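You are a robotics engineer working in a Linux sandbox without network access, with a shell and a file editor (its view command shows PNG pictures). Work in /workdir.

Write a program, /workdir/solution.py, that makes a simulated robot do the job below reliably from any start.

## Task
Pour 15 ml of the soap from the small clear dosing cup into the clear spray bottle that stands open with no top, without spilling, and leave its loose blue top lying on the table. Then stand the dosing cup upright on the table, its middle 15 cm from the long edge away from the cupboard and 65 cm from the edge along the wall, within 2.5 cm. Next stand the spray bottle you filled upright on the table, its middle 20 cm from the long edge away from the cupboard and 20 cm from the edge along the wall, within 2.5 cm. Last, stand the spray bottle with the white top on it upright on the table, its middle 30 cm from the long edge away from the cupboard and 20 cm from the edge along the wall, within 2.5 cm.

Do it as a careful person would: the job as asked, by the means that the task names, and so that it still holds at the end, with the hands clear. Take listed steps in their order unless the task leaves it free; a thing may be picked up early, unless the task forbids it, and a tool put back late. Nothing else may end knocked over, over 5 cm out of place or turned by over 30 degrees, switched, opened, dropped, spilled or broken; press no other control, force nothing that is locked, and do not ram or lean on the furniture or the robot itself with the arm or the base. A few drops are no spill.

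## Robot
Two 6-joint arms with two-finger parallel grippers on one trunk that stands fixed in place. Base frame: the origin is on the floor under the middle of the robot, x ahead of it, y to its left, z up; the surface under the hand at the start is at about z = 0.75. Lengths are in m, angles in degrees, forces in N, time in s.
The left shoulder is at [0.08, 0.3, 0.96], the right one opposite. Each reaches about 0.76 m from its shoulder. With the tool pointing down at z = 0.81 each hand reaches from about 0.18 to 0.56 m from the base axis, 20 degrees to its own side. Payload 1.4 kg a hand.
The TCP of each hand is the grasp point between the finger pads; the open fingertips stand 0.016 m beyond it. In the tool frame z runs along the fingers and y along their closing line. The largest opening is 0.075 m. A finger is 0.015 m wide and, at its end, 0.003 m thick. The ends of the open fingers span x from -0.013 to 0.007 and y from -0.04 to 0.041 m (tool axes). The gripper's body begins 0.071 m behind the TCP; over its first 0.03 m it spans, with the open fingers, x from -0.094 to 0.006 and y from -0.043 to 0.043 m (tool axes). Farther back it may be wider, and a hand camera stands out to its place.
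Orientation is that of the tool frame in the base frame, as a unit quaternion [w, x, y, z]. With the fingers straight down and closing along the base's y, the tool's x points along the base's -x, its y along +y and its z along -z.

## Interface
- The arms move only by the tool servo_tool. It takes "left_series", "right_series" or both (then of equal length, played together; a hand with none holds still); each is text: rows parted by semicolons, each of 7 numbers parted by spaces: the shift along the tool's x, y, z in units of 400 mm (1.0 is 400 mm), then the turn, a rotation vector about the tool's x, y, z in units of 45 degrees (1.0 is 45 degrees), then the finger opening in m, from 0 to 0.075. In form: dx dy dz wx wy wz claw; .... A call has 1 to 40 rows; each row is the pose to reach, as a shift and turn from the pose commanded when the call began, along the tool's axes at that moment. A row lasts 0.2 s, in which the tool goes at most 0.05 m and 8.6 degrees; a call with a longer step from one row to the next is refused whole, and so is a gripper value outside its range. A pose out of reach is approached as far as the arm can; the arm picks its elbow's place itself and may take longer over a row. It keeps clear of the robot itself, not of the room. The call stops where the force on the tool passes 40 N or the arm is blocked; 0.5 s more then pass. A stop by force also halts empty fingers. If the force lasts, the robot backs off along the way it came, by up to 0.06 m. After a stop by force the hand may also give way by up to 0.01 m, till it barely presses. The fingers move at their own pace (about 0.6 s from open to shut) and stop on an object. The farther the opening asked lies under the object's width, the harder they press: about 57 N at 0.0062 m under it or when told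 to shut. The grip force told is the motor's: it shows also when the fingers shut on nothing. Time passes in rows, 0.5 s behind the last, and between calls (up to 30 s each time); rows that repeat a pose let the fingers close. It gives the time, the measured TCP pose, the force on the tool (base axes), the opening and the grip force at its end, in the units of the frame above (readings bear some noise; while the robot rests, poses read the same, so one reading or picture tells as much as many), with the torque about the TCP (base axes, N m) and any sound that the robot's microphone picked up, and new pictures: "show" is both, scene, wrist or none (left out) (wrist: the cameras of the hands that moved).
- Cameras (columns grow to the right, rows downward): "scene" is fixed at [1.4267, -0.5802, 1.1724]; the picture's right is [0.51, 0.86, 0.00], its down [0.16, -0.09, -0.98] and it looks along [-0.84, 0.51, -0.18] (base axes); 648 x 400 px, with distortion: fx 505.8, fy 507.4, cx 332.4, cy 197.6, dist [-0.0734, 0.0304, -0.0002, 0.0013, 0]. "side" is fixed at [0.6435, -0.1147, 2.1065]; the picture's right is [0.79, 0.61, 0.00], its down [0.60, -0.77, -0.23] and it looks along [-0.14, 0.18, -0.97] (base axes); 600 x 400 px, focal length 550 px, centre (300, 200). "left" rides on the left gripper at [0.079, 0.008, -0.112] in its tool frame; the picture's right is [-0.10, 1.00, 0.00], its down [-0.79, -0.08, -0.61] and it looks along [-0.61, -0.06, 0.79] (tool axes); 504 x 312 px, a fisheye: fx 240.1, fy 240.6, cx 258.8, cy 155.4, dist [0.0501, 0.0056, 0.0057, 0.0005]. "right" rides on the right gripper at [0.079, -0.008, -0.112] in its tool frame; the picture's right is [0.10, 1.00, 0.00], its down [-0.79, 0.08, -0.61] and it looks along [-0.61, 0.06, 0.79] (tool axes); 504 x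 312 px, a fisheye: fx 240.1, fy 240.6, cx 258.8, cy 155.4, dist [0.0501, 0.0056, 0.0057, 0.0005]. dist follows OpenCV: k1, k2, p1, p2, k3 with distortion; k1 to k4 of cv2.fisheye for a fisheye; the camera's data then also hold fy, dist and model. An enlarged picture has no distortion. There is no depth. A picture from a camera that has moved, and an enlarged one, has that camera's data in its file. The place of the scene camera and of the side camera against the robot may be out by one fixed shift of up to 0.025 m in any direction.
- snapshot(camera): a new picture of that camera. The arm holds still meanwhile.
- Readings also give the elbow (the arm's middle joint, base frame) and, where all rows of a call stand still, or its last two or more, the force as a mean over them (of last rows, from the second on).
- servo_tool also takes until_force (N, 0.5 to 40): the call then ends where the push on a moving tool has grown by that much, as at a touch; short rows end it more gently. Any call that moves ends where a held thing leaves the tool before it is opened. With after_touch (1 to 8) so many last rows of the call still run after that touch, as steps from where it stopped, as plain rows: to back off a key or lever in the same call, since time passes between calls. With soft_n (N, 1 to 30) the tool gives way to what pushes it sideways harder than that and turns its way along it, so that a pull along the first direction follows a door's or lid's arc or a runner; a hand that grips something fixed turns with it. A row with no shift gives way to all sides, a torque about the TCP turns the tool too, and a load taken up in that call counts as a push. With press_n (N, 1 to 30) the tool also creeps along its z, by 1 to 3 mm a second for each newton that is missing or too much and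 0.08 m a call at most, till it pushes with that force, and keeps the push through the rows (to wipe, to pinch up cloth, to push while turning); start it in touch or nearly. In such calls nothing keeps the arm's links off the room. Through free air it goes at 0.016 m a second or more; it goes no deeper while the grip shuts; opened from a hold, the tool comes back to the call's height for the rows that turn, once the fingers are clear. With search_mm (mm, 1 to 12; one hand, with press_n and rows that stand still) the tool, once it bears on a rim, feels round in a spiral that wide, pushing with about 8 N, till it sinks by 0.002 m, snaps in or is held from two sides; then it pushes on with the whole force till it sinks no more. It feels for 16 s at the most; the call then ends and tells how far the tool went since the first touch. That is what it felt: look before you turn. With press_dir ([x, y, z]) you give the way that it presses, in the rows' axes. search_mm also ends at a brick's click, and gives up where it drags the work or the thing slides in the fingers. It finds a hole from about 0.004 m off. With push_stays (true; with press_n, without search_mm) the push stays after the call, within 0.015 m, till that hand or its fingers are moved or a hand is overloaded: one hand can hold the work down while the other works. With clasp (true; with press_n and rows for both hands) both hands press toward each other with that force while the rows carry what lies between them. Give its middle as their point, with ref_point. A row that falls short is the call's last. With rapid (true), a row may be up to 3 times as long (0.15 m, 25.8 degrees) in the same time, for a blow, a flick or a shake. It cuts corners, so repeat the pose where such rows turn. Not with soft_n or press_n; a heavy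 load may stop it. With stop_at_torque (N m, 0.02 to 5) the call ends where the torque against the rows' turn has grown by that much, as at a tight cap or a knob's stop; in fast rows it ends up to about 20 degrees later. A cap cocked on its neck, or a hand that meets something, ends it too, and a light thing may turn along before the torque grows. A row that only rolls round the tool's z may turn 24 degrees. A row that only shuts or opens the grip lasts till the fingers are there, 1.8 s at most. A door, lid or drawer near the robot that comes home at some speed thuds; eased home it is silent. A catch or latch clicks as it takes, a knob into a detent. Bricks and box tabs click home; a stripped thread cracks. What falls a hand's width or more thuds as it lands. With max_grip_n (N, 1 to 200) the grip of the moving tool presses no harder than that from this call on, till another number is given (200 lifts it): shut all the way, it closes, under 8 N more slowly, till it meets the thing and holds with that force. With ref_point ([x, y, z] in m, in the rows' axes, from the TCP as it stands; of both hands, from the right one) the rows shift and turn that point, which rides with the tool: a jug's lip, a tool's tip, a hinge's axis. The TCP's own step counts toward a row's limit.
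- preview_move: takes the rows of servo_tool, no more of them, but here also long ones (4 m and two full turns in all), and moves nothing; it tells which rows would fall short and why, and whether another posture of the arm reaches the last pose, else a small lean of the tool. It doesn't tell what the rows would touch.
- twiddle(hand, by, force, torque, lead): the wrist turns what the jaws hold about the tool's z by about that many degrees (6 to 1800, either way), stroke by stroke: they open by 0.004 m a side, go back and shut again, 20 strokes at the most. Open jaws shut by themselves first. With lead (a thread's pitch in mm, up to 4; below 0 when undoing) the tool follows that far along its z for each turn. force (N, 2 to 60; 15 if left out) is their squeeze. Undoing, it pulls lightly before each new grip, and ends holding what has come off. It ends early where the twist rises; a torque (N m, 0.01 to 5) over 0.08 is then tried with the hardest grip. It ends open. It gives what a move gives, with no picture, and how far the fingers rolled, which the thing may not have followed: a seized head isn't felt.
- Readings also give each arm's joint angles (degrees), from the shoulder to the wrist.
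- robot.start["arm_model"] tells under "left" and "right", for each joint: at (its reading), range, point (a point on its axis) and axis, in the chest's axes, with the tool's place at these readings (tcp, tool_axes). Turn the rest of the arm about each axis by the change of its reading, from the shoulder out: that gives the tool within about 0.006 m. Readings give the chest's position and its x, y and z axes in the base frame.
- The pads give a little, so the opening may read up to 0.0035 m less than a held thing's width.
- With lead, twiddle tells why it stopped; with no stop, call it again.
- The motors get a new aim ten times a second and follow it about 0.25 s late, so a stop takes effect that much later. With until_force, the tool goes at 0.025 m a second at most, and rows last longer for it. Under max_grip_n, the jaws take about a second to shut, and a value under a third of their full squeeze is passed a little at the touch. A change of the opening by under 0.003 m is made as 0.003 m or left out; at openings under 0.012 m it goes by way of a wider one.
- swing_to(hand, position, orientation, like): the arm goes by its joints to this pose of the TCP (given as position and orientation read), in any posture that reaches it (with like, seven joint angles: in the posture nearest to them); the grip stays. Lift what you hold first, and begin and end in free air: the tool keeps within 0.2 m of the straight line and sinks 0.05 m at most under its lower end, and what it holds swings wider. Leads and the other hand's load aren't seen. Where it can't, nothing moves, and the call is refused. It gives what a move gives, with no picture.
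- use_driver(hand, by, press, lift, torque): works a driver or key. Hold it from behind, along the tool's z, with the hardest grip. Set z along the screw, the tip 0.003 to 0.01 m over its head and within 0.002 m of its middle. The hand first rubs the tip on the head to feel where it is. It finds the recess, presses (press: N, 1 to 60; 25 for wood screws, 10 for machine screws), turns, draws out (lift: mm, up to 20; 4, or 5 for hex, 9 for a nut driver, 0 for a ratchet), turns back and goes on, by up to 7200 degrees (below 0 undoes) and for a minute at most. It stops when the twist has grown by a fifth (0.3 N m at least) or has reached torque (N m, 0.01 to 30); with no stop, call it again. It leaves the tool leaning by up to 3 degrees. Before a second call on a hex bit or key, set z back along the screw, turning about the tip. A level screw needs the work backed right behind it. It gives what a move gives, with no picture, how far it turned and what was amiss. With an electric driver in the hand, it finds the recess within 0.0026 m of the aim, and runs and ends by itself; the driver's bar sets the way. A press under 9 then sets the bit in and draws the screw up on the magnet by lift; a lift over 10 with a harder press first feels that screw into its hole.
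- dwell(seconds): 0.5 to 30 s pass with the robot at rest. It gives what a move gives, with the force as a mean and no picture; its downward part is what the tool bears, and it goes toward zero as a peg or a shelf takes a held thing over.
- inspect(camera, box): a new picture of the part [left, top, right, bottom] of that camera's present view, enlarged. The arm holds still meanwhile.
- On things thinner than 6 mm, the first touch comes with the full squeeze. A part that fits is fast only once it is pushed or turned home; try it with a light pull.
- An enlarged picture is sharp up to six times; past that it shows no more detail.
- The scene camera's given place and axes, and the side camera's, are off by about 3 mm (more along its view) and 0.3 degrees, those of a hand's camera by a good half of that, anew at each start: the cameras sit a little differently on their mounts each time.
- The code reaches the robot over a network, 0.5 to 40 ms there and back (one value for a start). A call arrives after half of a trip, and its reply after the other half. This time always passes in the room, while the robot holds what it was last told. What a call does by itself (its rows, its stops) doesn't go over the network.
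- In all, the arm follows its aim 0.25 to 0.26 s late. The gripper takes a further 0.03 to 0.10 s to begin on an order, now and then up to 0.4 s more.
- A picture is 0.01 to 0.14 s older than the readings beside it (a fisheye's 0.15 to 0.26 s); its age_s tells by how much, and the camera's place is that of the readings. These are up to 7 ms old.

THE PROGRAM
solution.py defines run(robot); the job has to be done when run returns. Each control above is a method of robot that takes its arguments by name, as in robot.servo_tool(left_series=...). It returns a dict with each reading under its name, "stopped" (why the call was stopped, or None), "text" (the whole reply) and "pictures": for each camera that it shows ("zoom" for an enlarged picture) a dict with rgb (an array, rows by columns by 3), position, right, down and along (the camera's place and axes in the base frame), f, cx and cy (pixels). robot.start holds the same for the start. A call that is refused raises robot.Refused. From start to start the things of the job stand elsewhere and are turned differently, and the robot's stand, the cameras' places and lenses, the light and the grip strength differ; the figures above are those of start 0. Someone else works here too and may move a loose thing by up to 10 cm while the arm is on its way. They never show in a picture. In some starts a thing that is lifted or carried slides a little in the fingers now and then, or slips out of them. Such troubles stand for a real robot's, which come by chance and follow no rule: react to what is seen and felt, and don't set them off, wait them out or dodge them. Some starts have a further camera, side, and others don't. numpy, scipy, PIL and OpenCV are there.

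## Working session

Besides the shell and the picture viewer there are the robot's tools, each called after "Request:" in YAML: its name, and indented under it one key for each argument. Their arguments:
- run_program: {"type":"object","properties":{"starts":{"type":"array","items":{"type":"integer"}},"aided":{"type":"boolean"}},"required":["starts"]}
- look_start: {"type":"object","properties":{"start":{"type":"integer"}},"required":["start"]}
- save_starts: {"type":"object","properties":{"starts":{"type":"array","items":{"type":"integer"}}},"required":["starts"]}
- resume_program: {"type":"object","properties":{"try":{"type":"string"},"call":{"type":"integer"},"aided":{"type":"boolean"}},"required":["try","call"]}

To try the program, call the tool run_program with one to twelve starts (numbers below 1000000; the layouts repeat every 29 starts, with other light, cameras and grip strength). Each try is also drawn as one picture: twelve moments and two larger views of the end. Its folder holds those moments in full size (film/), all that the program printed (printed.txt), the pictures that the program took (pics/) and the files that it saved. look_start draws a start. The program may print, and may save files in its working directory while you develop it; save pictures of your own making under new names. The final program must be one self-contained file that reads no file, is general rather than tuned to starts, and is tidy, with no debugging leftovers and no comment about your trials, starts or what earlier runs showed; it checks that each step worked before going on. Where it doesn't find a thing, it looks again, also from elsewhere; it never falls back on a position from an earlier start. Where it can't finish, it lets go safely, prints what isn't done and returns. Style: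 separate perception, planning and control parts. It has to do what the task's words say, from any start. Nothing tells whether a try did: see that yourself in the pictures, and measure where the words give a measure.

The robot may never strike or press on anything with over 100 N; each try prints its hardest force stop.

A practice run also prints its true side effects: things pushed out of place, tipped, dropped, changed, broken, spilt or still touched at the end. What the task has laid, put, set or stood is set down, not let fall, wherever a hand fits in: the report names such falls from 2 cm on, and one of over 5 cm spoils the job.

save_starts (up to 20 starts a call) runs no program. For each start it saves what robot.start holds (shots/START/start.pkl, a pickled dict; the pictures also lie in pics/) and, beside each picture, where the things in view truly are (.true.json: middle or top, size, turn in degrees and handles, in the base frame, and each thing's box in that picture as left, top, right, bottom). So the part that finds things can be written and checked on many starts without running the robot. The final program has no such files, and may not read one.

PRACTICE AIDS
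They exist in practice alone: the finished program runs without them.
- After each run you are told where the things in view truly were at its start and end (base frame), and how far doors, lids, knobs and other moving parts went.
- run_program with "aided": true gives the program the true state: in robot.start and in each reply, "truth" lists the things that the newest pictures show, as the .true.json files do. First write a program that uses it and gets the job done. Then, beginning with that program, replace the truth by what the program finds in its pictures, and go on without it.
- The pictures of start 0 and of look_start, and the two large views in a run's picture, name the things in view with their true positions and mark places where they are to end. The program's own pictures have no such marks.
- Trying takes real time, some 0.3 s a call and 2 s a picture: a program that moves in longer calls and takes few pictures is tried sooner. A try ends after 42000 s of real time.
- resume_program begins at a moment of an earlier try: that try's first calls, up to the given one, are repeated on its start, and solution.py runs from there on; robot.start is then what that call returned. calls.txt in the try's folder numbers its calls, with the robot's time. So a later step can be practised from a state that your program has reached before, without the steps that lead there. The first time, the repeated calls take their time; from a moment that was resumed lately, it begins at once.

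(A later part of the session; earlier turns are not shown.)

```bash
cd /workdir && cat src/3_perception.py
```

```text
# ---------------------------------------------------------------------------------------------------
# Perception
# ---------------------------------------------------------------------------------------------------

SEARCH_AREA = table_grid(0.18 + 0.003 * np.arange(256), -0.55 + 0.003 * np.arange(352))
SEEN, RECOGNISED = 0.55, 0.65  # share of its edges that a thing shows where it is expected, and elsewhere
NO_BLINDS = np.empty((0, 4))
UPRIGHT = 0.3 * DEG  # how far a standing thing seems to lean in a fixed camera

Fit = namedtuple('Fit', 'pose score doubt view')


def camera_pose(picture):
    axes = np.column_stack([picture[k] for k in ('right', 'down', 'along')])
    return pose(picture['position'], rot(rotvec(axes)))


def in_sight(X, eye, blinds):
    """Which of the points no sphere hides from the eye."""
    centres = blinds[:, :3] - eye
    along = unit(X - eye) @ centres.T
    nearest = np.clip(along, 0, norm(X - eye)[:, None])
    hidden = norm(centres) ** 2 + nearest * (nearest - 2 * along) < blinds[:, 3] ** 2
    return ~hidden[:, norm(centres) > 0.05].any(1)


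class View:
    """An undistorted picture, its camera's pose in the room, and spheres that block the sight."""

    def __init__(self, picture, T, blinds=NO_BLINDS):
        self.rgb = picture['rgb'].astype(np.float32)
        self.f, self.centre = picture['f'], np.array([picture['cx'], picture['cy']])
        self.eye, self.axes, self.blinds = T[:3, 3], T[:3, :3], blinds
        self.fields = {}

    def project(self, X):
        d = (X - self.eye) @ self.axes
        return self.centre + self.f * d[..., :2] / np.maximum(d[..., 2:], 1e-3)

    def shows(self, X):
        pixels = self.project(X)
        return ((pixels > 1) & (pixels < np.array(self.rgb.shape[1::-1]) - 2)).all(-1)

    def contour(self, shape, T):
        """The part of a thing's contour that is not hidden."""
        X, N = shape.contour(T, self.eye)
        free = in_sight(X, self.eye, self.blinds) & self.shows(X)
        return (X[free], N[free]) if free.mean() > 0.2 else (X, N)

    def pixel_size(self, point):
        return max((point - self.eye) @ self.axes[:, 2] / self.f, 1e-4)

    def sample(self, image, X):
        return cv2.remap(image, self.project(X).astype(np.float32), None, cv2.INTER_LINEAR)

    def tint(self, weights):
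        """A mix of the colour channels that does not depend on the brightness."""
        rgb = cv2.GaussianBlur(self.rgb, (0, 0), 1)
        return rgb @ np.float32(weights) / (rgb.sum(2) + 10)

    def edges(self, point):
        """Sharp edges as vectors of doubled angle, up to 1 long, at a scale that suits the point."""
        sigma = round(2 * max(1.0, 0.0003 / self.pixel_size(point))) / 2
        if sigma not in self.fields:
            image = cv2.GaussianBlur(np.sqrt(self.rgb + 8), (0, 0), 0.9 * sigma)
            gx, gy = cv2.Sobel(image, -1, 1, 0), cv2.Sobel(image, -1, 0, 1)
            field = np.dstack([(gx * gx - gy * gy).sum(2), 2 * (gx * gy).sum(2)])
            size = np.sqrt(norm(field)) + 1e-4
            around = cv2.GaussianBlur(size, (0, 0), 4 * sigma)
            strength = np.tanh(np.maximum(size - 0.8 * around, 0) / (around + 1.5 * np.percentile(size, 40)))
            self.fields[sigma] = (field * (strength / size ** 2)[..., None]).astype(np.float32)
        return self.fields[sigma]

    def edge_directions(self, X, N):
        t = unit(self.project(X + 1e-3 * np.cross(N, X - self.eye)) - self.project(X))
        return np.stack([t[:, 1] ** 2 - t[:, 0] ** 2, -2 * t[:, 0] * t[:, 1]], -1)

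    def edge_match(self, X, N, offsets):
        """How well the picture shows each edge point, at each offset along its normal."""
        field = self.sample(self.edges(X.mean(0)), X[:, None] + N[:, None] * offsets[:, None])
        cosine = (unit(field) * self.edge_directions(X, N)[:, None]).sum(2)
        return norm(field) * np.maximum(cosine, 0) ** 4


def scan(view, contour, shifts, blur):
    """How well a contour matches the picture's edges at each shift."""
    X, N = (a[::2] for a in contour)
    middle = X.mean(0)
    field = cv2.GaussianBlur(view.edges(middle), (0, 0), max(blur / view.pixel_size(middle), 0.3))
    seen = view.sample(field, X + shifts.reshape(-1, 1, 3))
    return np.einsum('spk,pk->s', seen, view.edge_directions(X, N)).reshape(shifts.shape[:-1]) / len(X)


def peaks(score, size):
    return zip(*np.nonzero((score == cv2.dilate(score, np.ones((size, size)))) & (score > 0)))


def refine(view, shape, T, axis, lean):
    """Draw the pose onto the nearest edges; the thing's axis is expected within lean of the one given.

    The doubt is the covariance of a shift and of a turn about the thing's middle.
    """
    for width in np.repeat([0.0022, 0.0015, 0.001, 0.0007, 0.0005, 0.0004], 2):
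        middle = apply(T, shape.middle)
        width = max(width, view.pixel_size(middle))
        offsets = np.linspace(-2.5, 2.5, 31) * width
        X, N = view.contour(shape, T)
        likely = view.edge_match(X, N, offsets) ** 3 * np.exp(-0.5 * (offsets / width) ** 2) + 1e-9
        support = likely.max(1) ** (1 / 3)
        weight = (support / (4 * width)) ** 2
        A = np.hstack([N, np.cross(X - middle, N)])
        evidence = A.T @ (A * weight[:, None])
        pull = 1.3 * A.T @ (weight * (likely @ offsets) / likely.sum(1))
        pull[3:] += np.cross(T[:3, 2], axis) / lean ** 2
        step = np.linalg.solve(evidence + inv(scatter(0.03, lean)), pull)
        T = pose(step[:3]) @ turn_about(middle, step[3:]) @ T
    depth = np.r_[0.015 * (middle - view.eye), 0, 0, 0]
    doubt = inv(evidence + np.eye(6)) + np.outer(depth, depth) + scatter(0.0003, 0.8 * DEG)
    return Fit(T, np.minimum(support / 0.4, 1).mean(), doubt, view)


def fit(view, shape, expected, reach, lean):
    """The thing's best pose near the expected one; the score is the share of its edges that show."""
    middle = apply(expected, shape.middle)
    ray, layer = unit(middle - view.eye), 0.05 * norm(middle - view.eye)
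    across = unit(np.cross(ray, view.axes[:, 1]))
    span = np.arange(-reach, reach + 1e-6, 0.0015)
    shifts = span[:, None, None] * across + span[:, None] * np.cross(ray, across)
    layers = round(reach / layer)
    starts = []
    for roll in (-1.5 * lean, 0, 1.5 * lean) if lean > DEG else (0,):
        for depth in np.arange(-layers, layers + 1) * layer:
            T = pose(ray * depth) @ turn_about(middle, ray * roll) @ expected
            score = scan(view, view.contour(shape, T), shifts, 0.0008)
            starts += [(score[i], pose(shifts[i]) @ T) for i in peaks(score, 5)]
    starts.sort(key=lambda start: -start[0])
    poses = [expected] + [T for _, T in starts[:6]]
    return max((refine(view, shape, T, expected[:3, 2], lean) for T in poses), key=lambda f: f.score)


def likely_places(view, shape):
    """Places on the table where the picture may show the thing standing, the likeliest first."""
    cell, score = 32, np.zeros(SEARCH_AREA.shape[:2])
    for i, j in itertools.product(*(range(0, n, cell) for n in score.shape)):
        part = SEARCH_AREA[i:i + cell, j:j + cell]
        if view.shows(part + shape.middle).any():
            centre = part.mean((0, 1))
            score[i:i + cell, j:j + cell] = scan(view, shape.contour(pose(centre), view.eye), part - centre, 0.001)
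    return [SEARCH_AREA[i] for i in sorted(peaks(score, 15), key=lambda i: -score[i])[:8]]


def discrepancy(shape, expected, found):
    """The shift of a thing's middle and the turn of its axis from where it was expected to its fit."""
    shift = apply(found.pose, shape.middle) - apply(expected, shape.middle)
    return np.r_[shift, rotvec(align(expected, found.pose)[:3, :3])]


def standing(foot, eye):
    """The upright pose on the table that lies on the line of sight to a thing's foot."""
    return pose(eye + (foot - eye) * (TABLE_Z - eye[2]) / (foot[2] - eye[2]))


def soap_amount(found, shape):
    """The soap in a standing vessel, read off the far shore of its surface."""
    levels, band = np.arange(-0.002, 0.046, 0.0001), 10
    angles = heading_of(-apply(inv(found.pose), found.view.eye)) + np.linspace(-55, 55, 45) * DEG
    r = shape.bore_at(levels)[:, None]
    shores = np.dstack([r * np.cos(angles), r * np.sin(angles), levels[:, None] + 0 * angles])
    green = np.median(found.view.sample(found.view.tint([-1, 2, -1]), apply(found.pose, shores)), 1)
    drop = np.convolve(green, np.repeat([-1, 1], band) / band, 'valid')
    return shape.volume_at(levels[drop.argmax() + band]) if drop.max() > 0.02 else 0.0


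def wood_border(view, grid):
    """For each point of a grid on the table: the length of wood border that faces -x, and +y, there."""
    wood = view.tint([1, 0, -1])
    pixels, borders = view.project(grid), []
    for axis, sign in ((0, 1), (1, -1)):
        tangent, inward = unit(np.gradient(pixels, axis=1 - axis)), sign * np.gradient(pixels, axis=axis)
        inward = 2 * unit(inward - tangent * (inward * tangent).sum(-1, keepdims=True))
        inside, outside = (cv2.remap(wood, np.float32(pixels + d), None, cv2.INTER_LINEAR, borderValue=np.nan)
                           for d in (inward, -inward))
        borders.append(np.nan_to_num(np.tanh((inside - outside) / 0.08)) * norm(grid[0, 1] - grid[0, 0]))
    return np.array(borders)


def find_table(views):
    """The pose of the table's near corner at the wall, with x along the wall, or None."""
    grid = table_grid(np.arange(0.12, 0.9, 0.003), np.arange(-0.4, 0.75, 0.003))

    def best_corner(yaw):
        R = rot(UP * yaw)
        long_edge, wall_edge = np.mean([wood_border(view, grid @ R.T) for view in views], 0)
        long_edge, wall_edge = long_edge.cumsum(1), wall_edge[::-1].cumsum(0)[::-1]
        i = np.unravel_index((long_edge + wall_edge).argmax(), long_edge.shape)
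        return long_edge[i] + wall_edge[i], yaw, min(long_edge[i], wall_edge[i]), pose(R @ grid[i], R)

    yaw = 0
    for steps in (np.arange(-20, 21) * DEG, np.arange(-3, 4) * DEG / 4):
        _, yaw, seen, table = max(map(best_corner, yaw + steps))
    return table if seen > 0.05 else None


def find_clutter(views, table, poses):
    """Points in whatever else is on the table: it stands out from the wood in all views that show it."""
    grid = table_grid(np.arange(0.08, 0.62, 0.01), np.arange(-0.95, -0.06, 0.01)).reshape(-1, 1, 3)
    columns = apply(table, grid + UP * (np.arange(0.01, 0.12, 0.01)[:, None] - TABLE_Z))
    seen = np.array([view.shows(columns) for view in views])
    filled = seen.any(0)
    for view, shown in zip(views, seen):
        green = cv2.GaussianBlur(view.rgb[..., 1], (0, 0), 1)
        wood = cv2.medianBlur(np.uint8(green), int(0.13 / view.pixel_size(columns.mean((0, 1)))) | 1)
        odd = np.uint8((green > 1.8 * wood) & (view.tint([1, 0, -1]) < 0.06))
        for shape, T in poses.items():
            cv2.fillConvexPoly(odd, cv2.convexHull(np.int32(view.project(shape.hull(T, 0.005)))), 0)
        filled &= (view.sample(cv2.dilate(odd, np.ones((3, 3))), columns) > 0) | ~shown
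    return columns[np.logical_and.accumulate(filled, 1)]


class Camera:
    """Takes enlarged pictures of given parts of the room. It is fixed, or rides on a hand."""

    def __init__(self, robot, name, carrier=lambda: np.eye(4)):
        self.robot, self.name, self.carrier = robot, name, carrier
        self.lens = robot.start['pictures'][name]
        self.size = np.array(self.lens['rgb'].shape[1::-1])
        self.mount = inv(carrier()) @ camera_pose(self.lens)

    @property
    def pose(self):
        return self.carrier() @ self.mount

    def pixels(self, X):
        d = apply(inv(self.pose), X)
        angle = np.arctan2(norm(d[:, :2]), d[:, 2])
        t = angle if self.lens.get('model') == 'fisheye' else np.tan(np.minimum(angle, 1))
        k1, k2 = self.lens.get('dist', (0, 0))[:2]
        radius = self.lens['f'] * t * (1 + k1 * t ** 2 + k2 * t ** 4)
        return unit(d[:, :2]) * radius[:, None] + [self.lens['cx'], self.lens['cy']]

    def enlarge(self, low, high, blinds=NO_BLINDS):
        box = [int(v) for v in (*np.maximum(low, 0), *np.minimum(high, self.size))]
        return View(self.robot.inspect(camera=self.name, box=box)['pictures']['zoom'], self.pose, blinds)

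    def look(self, X, blinds=NO_BLINDS):
        """A view that holds these points, or None if their middle lies outside the picture."""
        pixels = self.pixels(X)
        middle = (pixels.min(0) + pixels.max(0)) / 2
        half = np.maximum(np.ptp(pixels, axis=0), self.size.min() / 6) / 2
        inside = ((middle > 0) & (middle < self.size)).all()
        return self.enlarge(middle - half, middle + half, blinds) if inside else None

    def overview(self, zoom):
        """One large view of the table, put together from enlarged parts."""
        size, f = self.size * zoom, self.lens['f'] * zoom
        centre = np.array([self.lens['cx'], self.lens['cy']]) * zoom
        canvas = np.zeros((size[1], size[0], 3), np.float32)
        tiles = self.pixels(SEARCH_AREA[::8, ::8].reshape(-1, 3)) * zoom // self.size
        for tile in np.unique(tiles[((tiles >= 0) & (tiles < zoom)).all(1)], axis=0):
            part = self.enlarge(tile * self.size / zoom - 5, (tile + 1) * self.size / zoom + 5)
            M = np.column_stack([np.eye(2) * f / part.f, centre - part.centre * f / part.f])
            cv2.warpAffine(part.rgb, M, size.tolist(), canvas, borderMode=cv2.BORDER_TRANSPARENT)
        return View(dict(rgb=canvas, f=f, cx=centre[0], cy=centre[1]), self.pose)

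    def measure(self, shape, expected, reach, lean, blinds):
        """The thing's fit in a new picture, or None if it is hidden or not near the expected pose."""
        eye = self.pose[:3, 3]
        if in_sight(shape.contour(expected, eye)[0], eye, blinds).mean() < 0.3:
            return None
        view = self.look(shape.hull(expected, reach + 0.005), blinds)
        found = view and fit(view, shape, expected, reach, lean)
        return found if found and found.score > SEEN else None

    def search(self, shape, overview, lean, blinds):
        """The thing's fit wherever it stands, or None; its likeliest places get a closer look."""
        guesses = [fit(overview, shape, pose(place), 0.003, lean) for place in likely_places(overview, shape)]
        for guess in sorted(guesses, key=lambda f: -f.score)[:3]:
            found = self.measure(shape, guess.pose, 0.008, lean, blinds)
            if found and found.score > RECOGNISED:
                return found
        return None


class Room:
    """What is known of the table and of the things that stand on it."""

    def __init__(self, robot, arms):
        self.cameras = [Camera(robot, name) for name in ('scene', 'side') if name in robot.start['pictures']]
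        self.scene, self.arms = self.cameras[0], arms
        self.poses, self.table, self.clutter = {}, None, np.empty((0, 3))

    def place(self, from_long_edge, from_wall):
        return apply(self.table, [from_long_edge, -from_wall, 0])

    def missing(self):
        return [shape for shape in SHAPES if shape not in self.poses]

    def blinds(self, shape):
        """Spheres for all that may hide the thing: the arms and the other things."""
        poses = {**self.poses, **{arm.load: arm.load_pose for arm in self.arms if arm.load}}
        others = [other.spheres(T) for other, T in poses.items() if other is not shape]
        return np.vstack(others + [arm.spheres for arm in self.arms])

    def measure(self, camera, shape, expected, reach, lean):
        return camera.measure(shape, expected, reach, lean, self.blinds(shape))

    def survey(self):
        """Find the things and the table afresh, and shift the fixed cameras so that they agree on them."""
        self.poses, views = {}, []
        for camera in self.cameras:
            view = camera.overview(3)
            fits = {shape: camera.search(shape, view, UPRIGHT, self.blinds(shape)) for shape in SHAPES}
            feet = {shape: found.pose[:3, 3] for shape, found in fits.items() if found}
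            errors = [self.poses[shape][:3, 3] - foot for shape, foot in feet.items() if shape in self.poses]
            shift = np.median(errors or [UP * (TABLE_Z - foot[2]) for foot in feet.values()] or [0 * UP], 0)
            camera.mount, view.eye = pose(shift) @ camera.mount, view.eye + shift
            for shape, foot in feet.items():
                self.poses.setdefault(shape, standing(foot + shift, view.eye))
            views.append(view)
        self.table = find_table(views)

    def search(self, camera, lean):
        """Look for what is still missing with one more camera."""
        view = camera.overview(3)
        for shape in self.missing():
            found = camera.search(shape, view, lean, self.blinds(shape))
            if found:
                self.poses[shape] = pose(np.r_[found.pose[:2, 3], TABLE_Z])
        if self.table is None:
            self.table = find_table([view])

    def follow(self, shape):
        """The fit of a standing thing where it was or near there, or None if no fixed camera shows it."""
        for camera in self.cameras:
            found = self.measure(camera, shape, self.poses[shape], 0.015, UPRIGHT)
            if found and found.score > RECOGNISED:
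                return found
        around = apply(self.poses[shape], revolve([(0.15, 0), (0.15, shape.height)]).reshape(-1, 3))
        for camera in self.cameras:
            view = camera.look(around)
            found = view and camera.search(shape, view, UPRIGHT, self.blinds(shape))
            if found:
                return found
        return None

    def update(self):
        """Look at everything again. Tells how far each thing that is in sight has moved."""
        moved = {}
        for shape, before in self.poses.items():
            found = self.follow(shape)
            if found:
                self.poses[shape] = standing(found.pose[:3, 3], found.view.eye)
                moved[shape] = norm(self.poses[shape][:3, 3] - before[:3, 3])
        poses = {**self.poses, **{arm.load: arm.load_pose for arm in self.arms if arm.load}}
        self.clutter = find_clutter([camera.overview(1) for camera in self.cameras], self.table, poses)
        return moved

    def height_of(self, shape, expected):
        """How high a held thing hangs: where the line of sight to its foot passes over its place."""
        found = self.measure(self.scene, shape, expected, 0.012, 3 * DEG)
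        if not found:
            return expected[2, 3] - TABLE_Z
        eye, ray = found.view.eye, found.pose[:3, 3] - found.view.eye
        return eye[2] + ray[2] * norm(expected[:2, 3] - eye[:2]) / norm(ray[:2]) - TABLE_Z
```

```bash
cd /workdir && cat src/4_planning.py
```

```text
# ---------------------------------------------------------------------------------------------------
# Planning
# ---------------------------------------------------------------------------------------------------

LIP = np.array([CUP.radius, 0.0, CUP.height])  # in the frame of a cup that pours along its x
CURL = 0.004  # soap curls back under the lip by so much
CLING = 9.5 * DEG  # soap needs so much more tilt to run off than to reach the lip
EASY = 0.5  # a plan that costs more is worth moving a thing for

Plan = namedtuple('Plan', 'cost choice')
NO_PLAN = Plan(np.inf, None)


def cheapest(plans):
    return min([NO_PLAN, *plans], key=lambda plan: plan.cost)


def chosen(plan, purpose):
    if plan.cost == np.inf:
        raise Trouble(f'there is no clear way to {purpose}')
    return plan.choice


def penalty(margin, comfort):
    """Nothing for a comfortable margin, 1 for none, and infinite beyond."""
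    return np.where(margin >= 0, np.maximum(1 - margin / comfort, 0) ** 2, np.inf)


def strain(arm, way):
    """The cost of a way of the hand for bringing joints near their limits or the elbow near straight."""
    q, model = arm.joints(way), arm.model
    margins = np.minimum((q - model.low) / DEG - [5, 5, 24, 5, 8, 10], (model.high - q) / DEG - [5, 5, 8, 5, 8, 10])
    return penalty(margins.min(-2), np.array([10, 10, 25, 15, 40, 12])).sum(-1)


def opening_for(shape):
    return min(2 * shape.radius + 0.026, MAX_OPENING)


def hand_axes(heading, pitch):
    """The tool's axes with level jaws, pointing along the heading and down by the pitch."""
    return rot(UP * heading) @ rot([0, np.pi / 2 + pitch, 0])


def hold_for(shape, pitch):
    """The thing's pose in the tool frame when it is taken from the side."""
    return inv(pose(UP * shape.grip_height, hand_axes(0, pitch)))


def approach(hand):
    """The way to a grasp: over the table with the thing in the hand camera's view, before it, and at it."""
    heading = heading_of(hand[:3, 2])
    over = np.r_[hand[:2, 3], TABLE_Z + 0.17] - 0.09 * direction(heading)
    return [pose(over, hand_axes(heading, 55 * DEG)), hand @ pose([0, 0, -0.065]), hand]


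def lookout(model, heading):
    """A pose close to the arm's base and above the things, from which the hand's camera looks out."""
    return pose(np.r_[model.points[0, :2], TABLE_Z + 0.19] + 0.27 * direction(heading), hand_axes(heading, 55 * DEG))


class Pour(namedtuple('Pour', 'bottle heading spin')):
    """A way to pour: toward the heading, with the hand turned by spin about the cup's axis."""

    def cup(self, tilt, gap):
        """The cup's pose at a tilt, with its wall the gap above the bottle's rim."""
        slope = np.pi / 2 - tilt - np.arctan2(CUP.radius - CUP.radius_at(0), CUP.height)
        overhang = OPEN_BOTTLE.radius_at(OPEN_BOTTLE.height) + CURL
        height = OPEN_BOTTLE.height + gap + np.clip(overhang * np.tan(slope), 0, CUP.height)
        lip = apply(self.bottle, UP * height) + CURL * direction(self.heading)
        return pose(lip, rot(UP * self.heading) @ rot([0, tilt, 0])) @ pose(-LIP, rot(UP * self.spin))

    def sweep(self, tilts, gaps):
        """The cup's poses from one tilt and gap to another."""
        count = int(np.ptp(tilts) / (6 * DEG)) + 2
        return np.array([self.cup(*stage) for stage in zip(np.linspace(*tilts, count), np.linspace(*gaps, count))])

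    @property
    def lip(self):
        return rot(UP * -self.spin) @ LIP


def brimming_tilt(amount):
    """The tilt at which this amount of soap stands level with the cup's lip."""
    step = 0.0004
    x, z = np.meshgrid(np.arange(-CUP.radius, CUP.radius, step), np.arange(CUP.floor + step / 2, CUP.height, step))
    cells = 2e6 * step ** 2 * np.sqrt(np.maximum(CUP.bore_at(z) ** 2 - x ** 2, 0)).ravel()
    tilts = np.arctan2(CUP.height - z, CUP.bore_at(CUP.height) - x).ravel()
    order = np.argsort(-tilts)
    return np.interp(max(amount, 0.1), cells[order].cumsum(), tilts[order])


class Planner:
    """Weighs the arms' moves among things that stand at the given poses."""

    def __init__(self, room, poses):
        self.room, self.poses = room, poses
        self.things = {shape: shape.spheres(T) for shape, T in poses.items()}

    def supposing(self, shape, place):
        return Planner(self.room, {**self.poses, shape: pose(place)})

    def without(self, shape):
        return Planner(self.room, {other: T for other, T in self.poses.items() if other is not shape})

    def crowding(self, way, spheres, comfort, target=None):
        """The cost of taking the spheres along the way for coming near things, clutter and the wall."""
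        centres, radii = apply(way, spheres[:, :3]).reshape(-1, 3), np.tile(spheres[:, 3], len(way))
        cost = penalty(np.min(-apply(inv(self.room.table), centres)[:, 1] - radii), 0.05)
        for shape, others in self.things.items():
            gap = np.min(cdist(centres, others[:, :3]) - others[:, 3] - radii[:, None])
            cost += penalty(gap - 0.002, 0.005 if shape is target else comfort)
        clutter = self.room.clutter
        near = ((clutter > centres.min(0) - 0.05) & (clutter < centres.max(0) + 0.05)).all(1)
        return cost + min(penalty(np.min(cdist(centres, clutter[near]) - radii[:, None], initial=1), 0.02), 3)

    def stand(self, arm, shape, place, hold):
        """How the thing should be turned at a place for the hand to get to it and away from it."""
        stands = pose(place, rot(UP * np.arange(0, 360, 8)[:, None] * DEG))
        hands = stands @ inv(hold)
        in_reach = strain(arm, hands[:, None]) < np.inf
        there, spheres, plans = self.supposing(shape, place), hand_spheres(opening_for(shape)), []
        for stand, hand in zip(stands[in_reach], hands[in_reach]):
            way = through(approach(hand), 0.02, np.pi)
            height = np.min(apply(hand, spheres[:, :3])[:, 2] - spheres[:, 3]) - TABLE_Z
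            slant = 1 - np.cos(heading_of(hand[:3, 2]) - heading_of(place - arm.model.points[0]))
            cost = strain(arm, way) + there.crowding(way, spheres, 0.025, shape)
            plans.append(Plan(cost + penalty(height, 0.015) + 0.2 * slant, stand))
        return cheapest(plans)

    def put(self, arm, shape, place, hold):
        cost, stand = self.stand(arm, shape, place, hold)
        return Plan(cost + self.without(shape).crowding(pose([place]), shape.spheres(np.eye(4)), 0.02), stand)

    def route(self, arm, goal):
        """Waypoints for carrying the arm's load to the goal, as direct and as low as the things allow."""
        start, spheres = arm.pose, np.vstack([hand_spheres(arm.width), arm.load.spheres(arm.hold)])
        turn = rotvec(goal[:3, :3] @ start[:3, :3].T)
        middle = pose((start[:3, 3] + goal[:3, 3]) / 2, rot(turn / 2) @ start[:3, :3])
        aside = direction(heading_of(goal[:3, 3] - start[:3, 3]) + np.pi / 2)
        plans = []
        for lift, detour in itertools.product(np.arange(0, 0.19, 0.03), np.arange(-0.15, 0.16, 0.05)):
            level = min(start[2, 3], goal[2, 3]) + lift
            waypoints = [raised(T, level) for T in (start, pose(aside * detour) @ middle, goal)] + [goal]
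            way = through([start, *waypoints], 0.012, 5 * DEG)
            far = np.minimum(norm(way[:, :2, 3] - start[:2, 3]), norm(way[:, :2, 3] - goal[:2, 3])) > 0.03
            cost = min(self.crowding(way, spheres, 0.015), 10) + 4 * lift + abs(detour)
            cost += 2 * self.crowding(way[far], spheres, 0.04) if far.any() else 0
            if np.isfinite(arm.joints(way)).all():
                plans.append(Plan(cost + min(strain(arm, way), 5), waypoints))
        return cheapest(plans)

    def pour(self, arm, hold, first, last):
        """The best way to pour into the bottle, given the brimming tilts before and after."""
        bottle, spheres, plans = self.poses[OPEN_BOTTLE], hand_spheres(CUP.width), []
        outward, inward = heading_of(bottle[:3, 3] - arm.model.points[0]), arm.model.inward
        others = self.without(OPEN_BOTTLE)
        for across, spin in itertools.product(range(55, 116, 10), (35, 45, 55)):
            pour = Pour(bottle, outward + inward * across * DEG, -inward * spin * DEG)
            running = pour.sweep((first, last + CLING + 4 * DEG), (0.006, 0.006)) @ inv(hold)
            way = np.concatenate([pour.sweep((0, first), (0.03, 0.03)) @ inv(hold), running])
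            cost = strain(arm, way) + self.crowding(way, spheres, 0.02, OPEN_BOTTLE)
            cost += others.crowding(way, CUP.spheres(hold), 0.02)
            # The wrist's play tips over where its yaw passes the middle, which must not happen over the bottle.
            cost += penalty(np.abs(arm.joints(running)[:, 4] - np.pi / 2).min(), 12 * DEG)
            plans.append(Plan(cost + ((across - 85) / 100) ** 2 + ((spin - 45) / 50) ** 2, pour))
        return cheapest(plans)

    def grasp(self, shape, use):
        """The arm and the hand's pose for taking a thing; use tells what a hold will then cost the arm."""
        plans = []
        for arm, pitch in itertools.product(self.room.arms, range(25, 51, 5)):
            hold = hold_for(shape, pitch * DEG)
            cost, stand = self.stand(arm, shape, self.poses[shape][:3, 3], hold)
            if cost < np.inf:
                plans.append(Plan(cost + use(arm, hold) + ((pitch - 39) / 30) ** 2, (arm, stand @ inv(hold))))
        return cheapest(plans)

    def carry(self, shape, place):
        return self.grasp(shape, lambda arm, hold: self.put(arm, shape, place, hold).cost)

    def dosing(self, fill, amount):
        """The grasp of the cup for pouring this amount, with the bottle in plain view of the scene camera."""
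        rest, eye, goal = self.without(CUP), self.room.scene.pose[:3, 3], self.room.place(*GOALS[CUP])
        tilts = brimming_tilt(fill), brimming_tilt(fill - amount)
        cost, choice = self.grasp(CUP, lambda arm, hold: rest.pour(arm, hold, *tilts).cost
                                  + min(rest.put(arm, CUP, goal, hold).cost, 2))
        bottle, other = self.things[OPEN_BOTTLE], self.things[CAPPED_BOTTLE]
        apart = cdist(unit(bottle[:, :3] - eye), unit(other[:, :3] - eye)).min() * norm(bottle[0, :3] - eye)
        return Plan(cost + 3 * penalty(apart, 0.06), choice)

    def spots(self, near):
        """Places in the middle of the table where a thing may stand for a while, the nearest first."""
        grid = itertools.product(np.arange(0.08, 0.33, 0.06), np.arange(0.33, 0.72, 0.06))
        return sorted((self.room.place(*where) for where in grid), key=lambda spot: norm(spot - near))

    def rearrangement(self, shapes, step):
        """Which thing to stand where, so that the step (a function of a planner) becomes easy."""
        plans = []
        for shape in shapes:
            for spot in self.spots(self.poses[shape][:3, 3]):
                cost = step(self.supposing(shape, spot)).cost
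                if cost < cheapest(plans).cost:
                    plans.append(Plan(cost + self.carry(shape, spot).cost / 3, (shape, spot)))
                if cheapest(plans).cost < EASY / 2:
                    return cheapest(plans)
        return cheapest(plans)
```

```bash
cd /workdir && cat src/5_control.py
```

```text
# ---------------------------------------------------------------------------------------------------
# Control
# ---------------------------------------------------------------------------------------------------

CARRY_HEIGHT = 0.03
UNKNOWN = scatter(0.015, 3 * DEG)  # how far off a hand may be before it has seen anything
PLAY = scatter(0.005, 2 * DEG)  # how far it may jump by the play in its joints


class Arm:
    """One arm, moved and read in the room frame."""

    def __init__(self, robot, side):
        self.robot, self.side = robot, side
        self.model = ArmModel(robot.start, side)
        self.note(robot.start)
        self.command, self.opening = self.reading, MAX_OPENING
        self.friction, self.sag = np.array([0.2, 0.65, 0.35, 0.35, 0.42, 0.27]) * DEG, np.zeros(6)
        self.shift, self.twist, self.doubt = np.eye(4), np.eye(4), UNKNOWN
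        self.load = self.hold = None
        self.camera = Camera(robot, side, lambda: self.pose)

    def note(self, reply):
        R = Rotation.from_quat(np.roll(reply[f'{self.side}_orientation'], -1)).as_matrix()
        self.reading, self.width = pose(reply[f'{self.side}_position'], R), reply[f'{self.side}_gripper_width']

    @property
    def pose(self):
        return self.shift @ self.reading @ self.twist

    @property
    def load_pose(self):
        return self.pose @ self.hold

    @property
    def holding(self):
        return self.load is not None and self.opening == 0 and self.width > 0.01

    @property
    def spheres(self):
        links = self.model.spheres(np.nan_to_num(self.model.joints(self.reading)))
        return np.vstack([carried(self.shift, links), carried(self.pose, hand_spheres(self.width))])

    def joints(self, T):
        return self.model.joints(inv(self.shift) @ T @ inv(self.twist))

    def learn(self, shape, expected, found):
        """Correct the hand's pose by a fit, as a Kalman filter does. Tells whether the fit was believable.

        The fit is of the load as a fixed camera sees it, or of a standing thing as the hand's camera does.
        """
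        wrist, surprise = apply(self.pose, WRIST), discrepancy(shape, expected, found)
        H = np.eye(6)
        H[:3, 3:] = np.cross(np.eye(3), apply(expected, shape.middle) - wrist).T
        for doubt in [self.doubt] + [self.doubt + PLAY] * int(found.score > 0.75):
            weights = inv(H @ doubt @ H.T + found.doubt)
            if surprise @ weights @ surprise < 30:
                gain = doubt @ H.T @ weights
                step = gain @ surprise * (1 if shape is self.load else -1)
                seen = pose(step[:3]) @ turn_about(wrist, step[3:]) @ self.pose
                self.twist = turn_about(WRIST, rotvec(self.reading[:3, :3].T @ seen[:3, :3]))
                self.shift = pose(apply(seen, WRIST) - apply(self.reading, WRIST))
                self.doubt = doubt - gain @ H @ doubt
                return True
        return False

    def play(self, commands, **options):
        commands = through([self.command, *commands], 0.045, 8 * DEG)
        for first in range(0, len(commands), 40):
            part = commands[first:first + 40]
            steps = inv(self.command) @ part
            rows = np.hstack([steps[:, :3, 3] / 0.4, rotvec(steps[:, :3, :3]) / (45 * DEG)])
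            series = '; '.join(' '.join(f'{v:.6f}' for v in (*row, self.opening)) for row in rows)
            reply = self.robot.servo_tool(**{f'{self.side}_series': series}, **options)
            self.note(reply)
            self.command = self.reading if reply['stopped'] else part[-1]
            if reply['stopped']:
                raise Trouble(f"the {self.side} arm was stopped: {reply['stopped']}")

    def follow(self, way, free=True):
        """Go through the poses, leading each joint by what its friction holds it back.

        A move through free air also serves to learn that lead better.
        """
        goals, change = self.joints(way), inv(self.pose) @ way[-1]
        if not np.isfinite(goals).all():
            raise Trouble(f'the {self.side} arm does not reach that far')
        length, turn = norm(change[:3, 3]), norm(rotvec(change[:3, :3]))
        self.doubt = self.doubt + scatter(0.0002 + 0.02 * length + 0.002 * turn, 0.001 + 0.1 * length + 0.04 * turn)
        mark, sense, aims = self.model.joints(self.reading), np.zeros(6), []
        for q in goals:
            moving = np.abs(q - mark) > 0.1 * DEG
            sense, mark = np.where(moving, np.sign(q - mark), sense), np.where(moving, q, mark)
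            aims.append(q + self.sag + sense * self.friction)
        self.play(self.model.tool(np.array(aims)))
        miss = np.nan_to_num(goals[-1] - self.model.joints(self.reading))
        if free and np.abs(miss).max() > 2 * DEG:
            self.command = self.model.tool(aims[-1] - miss)
        elif free:
            lesson = 0.07 * np.clip(miss, -0.6 * DEG, 0.6 * DEG)
            self.sag, self.friction = self.sag + lesson * np.abs(sense), self.friction + lesson * sense

    def move(self, *waypoints, step=0.025, within=0.01):
        """Go through the waypoints, and make sure of the last."""
        goal = waypoints[-1]
        for attempt in range(4):
            self.follow(through([self.pose, *waypoints], step, 6 * DEG, eased=True))
            miss, waypoints = norm(goal[:3, 3] - self.pose[:3, 3]), [goal]
            if miss < within:
                return
            if attempt and miss > within + 0.007:
                raise Trouble(f'the {self.side} arm is held back')

    def grip(self, opening, **options):
        self.opening = opening
        self.play([self.command] * 4, **options)

    def wait(self, seconds):
        self.note(self.robot.dwell(seconds=seconds))


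class Handler:
    """Takes up, carries and stands things, guided by the cameras."""

    def __init__(self, robot):
        self.arms = [Arm(robot, side) for side in ('right', 'left')]
        self.room = Room(robot, self.arms)

    @property
    def planner(self):
        return Planner(self.room, self.room.poses)

    def sight(self, arm, shape, reach):
        """Correct the hand's pose by its camera's fit of a standing thing. Gives the fit, or None."""
        found = self.room.measure(arm.camera, shape, self.room.poses[shape], reach, 3 * DEG)
        return found if found and arm.learn(shape, self.room.poses[shape], found) else None

    def track(self, arm, reach):
        """Correct the hand's pose by a fixed camera's fit of its load. Tells whether one shows it."""
        self.check_hold(arm)
        for camera in self.room.cameras:
            found = self.room.measure(camera, arm.load, arm.load_pose, reach, 3 * DEG)
            if found and arm.learn(arm.load, arm.load_pose, found):
                return True
        return False

    def check_hold(self, arm, anew=False):
        """See that the load is in the fingers, and whether it has slid."""
        found = arm.holding and self.room.measure(arm.camera, arm.load, arm.load_pose, 0.02, 3 * DEG)
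        if not found:
            raise Trouble(f'the {arm.load.name} does not sit in the {arm.side} hand')
        slide = discrepancy(arm.load, arm.load_pose, found)
        if anew or slide @ inv(found.doubt) @ slide > 25:
            arm.hold = inv(arm.pose) @ align(arm.load_pose, found.pose) @ arm.load_pose

    def take(self, shape, arm, hand):
        over, near, _ = approach(hand)
        grasp = inv(self.room.poses[shape]) @ np.array([near, hand])
        arm.opening = MAX_OPENING
        arm.move(over)
        if max(self.room.update().values(), default=0) > 0.01:
            raise Trouble('a thing has been moved')
        near, hand = self.room.poses[shape] @ grasp
        for reach, waypoints, within in ((0.055, [near], 0.006), (0.02, [near, hand], 0.004), (0.012, [hand], 0.002)):
            if not self.sight(arm, shape, reach):
                raise Trouble(f'the {shape.name} is not where it was')
            arm.opening = opening_for(shape)
            arm.move(*waypoints, step=0.015, within=within)
        arm.load, arm.hold = shape, inv(arm.pose) @ self.room.poses.pop(shape)
        arm.hold = arm.hold @ pose(0 * UP, rot(UP * heading_of(arm.pose[:3, 2])))
        arm.grip(0, max_grip_n=shape.grip_force)
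        self.check_hold(arm, anew=True)
        arm.move(pose(UP * CARRY_HEIGHT) @ arm.pose, step=0.008, within=0.005)
        self.track(arm, 0.012)

    def travel(self, arm, T):
        """Carry the arm's load to the pose."""
        arm.move(*chosen(self.planner.route(arm, T @ inv(arm.hold)), f'carry the {arm.load.name}'))

    def put(self, arm, place):
        shape = arm.load
        stand = chosen(self.planner.put(arm, shape, place, arm.hold), f'stand the {shape.name}')
        self.travel(arm, pose(UP * CARRY_HEIGHT) @ stand)
        self.track(arm, 0.035)
        arm.move(pose(UP * 0.006) @ stand @ inv(arm.hold), step=0.008, within=0.003)
        self.touch_down(arm)
        arm.grip(opening_for(shape))
        self.room.poses[shape], arm.load = pose(place), None
        self.park(arm)

    def touch_down(self, arm):
        """Lower the load in small steps till it is seen to sink no more."""
        height = self.room.height_of(arm.load, arm.load_pose)
        for _ in range(4):
            arm.follow(between(arm.pose, pose(UP * -0.005) @ arm.pose, 0.002, DEG), free=False)
            before, height = height, self.room.height_of(arm.load, arm.load_pose)
            if height > before - 0.0022 or height < -0.008:
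                return

    def park(self, arm):
        home = lookout(arm.model, 0)
        arm.move(raised(arm.pose, home[2, 3]), home)

    def let_go(self, arm):
        """Stand what the arm holds at a free place nearby, and take the hand away."""
        if arm.holding:
            below, planner = np.r_[arm.load_pose[:2, 3], TABLE_Z], self.planner
            plans = [Plan(planner.put(arm, arm.load, spot, arm.hold).cost + norm(spot - below), spot)
                     for spot in [below, *planner.spots(below)]]
            self.put(arm, chosen(cheapest(plans), f'stand the {arm.load.name}'))
        else:
            arm.grip(arm.opening or MAX_OPENING)
            arm.load, arm.doubt = None, UNKNOWN
            self.park(arm)

    def survey(self):
        """Clear the hands and find everything, with the hands' cameras if the fixed ones do not."""
        room = self.room
        for arm in self.arms:
            self.let_go(arm)
        room.survey()
        for arm, turn in itertools.product(self.arms, (20, 50)):
            if room.missing() or room.table is None:
                arm.move(lookout(arm.model, arm.model.inward * turn * DEG))
                for shape in room.poses:
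                    self.sight(arm, shape, 0.06)
                room.search(arm.camera, 3 * DEG)
                self.park(arm)
        if room.missing() or room.table is None:
            raise Trouble(f"the {room.missing()[0].name if room.missing() else 'table'} is not found standing")
        room.update()


class Doser:
    """Pours from the cup in an arm's hand, watching the lip and the level in the bottle."""

    def __init__(self, handler, arm):
        self.handler, self.room, self.arm = handler, handler.room, arm
        self.bottle = self.see_bottle()
        mouth, seen = (apply(T, UP * OPEN_BOTTLE.height) for T in (self.room.poses[OPEN_BOTTLE], self.bottle.pose))
        ray = unit(seen - self.bottle.view.eye)
        self.room.scene.mount = pose(np.cross(ray, np.cross(ray, seen - mouth))) @ self.room.scene.mount
        self.bottle = self.see_bottle()

    def see_bottle(self):
        found = self.room.measure(self.room.scene, OPEN_BOTTLE, self.room.poses[OPEN_BOTTLE], 0.006, UPRIGHT)
        if not found:
            raise Trouble('the open spray bottle is not where it was')
        return found

    def watch(self, reach):
        """Correct the cup's pose against the bottle, and tell the amount in the bottle."""
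        found = self.see_bottle()
        moved = discrepancy(OPEN_BOTTLE, self.bottle.pose, found)
        if moved @ inv(found.doubt) @ moved > 40:
            raise Trouble('the open spray bottle has moved')
        tracked = self.handler.track(self.arm, reach)
        if not (self.handler.sight(self.arm, OPEN_BOTTLE, reach) or tracked):
            raise Trouble('the cup is not seen over the bottle')
        return soap_amount(found._replace(pose=self.bottle.pose), OPEN_BOTTLE)

    def tip(self, cups, turn):
        self.arm.follow(through([self.arm.pose, *cups @ inv(self.arm.hold)], 0.008, turn))

    def pour(self, fill, before):
        """Pour till the bottle holds the dose, given what is in the cup and in the bottle."""
        arm, first, last = self.arm, brimming_tilt(fill), brimming_tilt(fill + before - DOSE)
        pour = chosen(self.handler.planner.pour(arm, arm.hold, first, last), 'pour')
        back = pose(-0.02 * direction(pour.heading))  # from there the hand's camera sees the mouth
        self.handler.travel(arm, back @ pour.cup(0, 0.03))
        self.handler.check_hold(arm)
        tilt = first - 10 * DEG
        try:
            self.tip(back @ pour.sweep((0, tilt), (0.03, 0.03)), 3 * DEG)
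            self.watch(0.04)
            tilt = first
            arm.move(back @ pour.cup(tilt, 0.02) @ inv(arm.hold), step=0.008)
            self.watch(0.012)
            tilt = first + 3 * DEG
            arm.move(pour.cup(tilt, 0.007) @ inv(arm.hold), step=0.008, within=0.002)
            while True:
                poured = self.watch(0.01)
                level = brimming_tilt(fill + before - poured)
                if poured > DOSE - 0.5:
                    return
                if tilt > level + CLING + 7 * DEG:
                    raise Trouble('no more soap arrives in the bottle')
                tilt += np.clip(0.7 * (last - level), 0.6 * DEG, 3.5 * DEG)
                self.tip(pour.cup(tilt, 0.006)[None], 0.4 * DEG)
                arm.wait(2)
        finally:
            if arm.holding:
                self.withdraw(pour, tilt)

    def withdraw(self, pour, tilt):
        """Let the last drop fall into the mouth, then lift the cup and bring it upright."""
        lip, less = apply(self.arm.load_pose, pour.lip), tilt - 15 * DEG
        cups = pour.sweep((tilt, less), (0.006, 0.009))
        self.tip(pose(lip - apply(cups[0], pour.lip)) @ cups[1:], 2 * DEG)
        self.arm.wait(2)
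        self.tip(pour.sweep((less, 0), (0.03, 0.03)), 4 * DEG)
```

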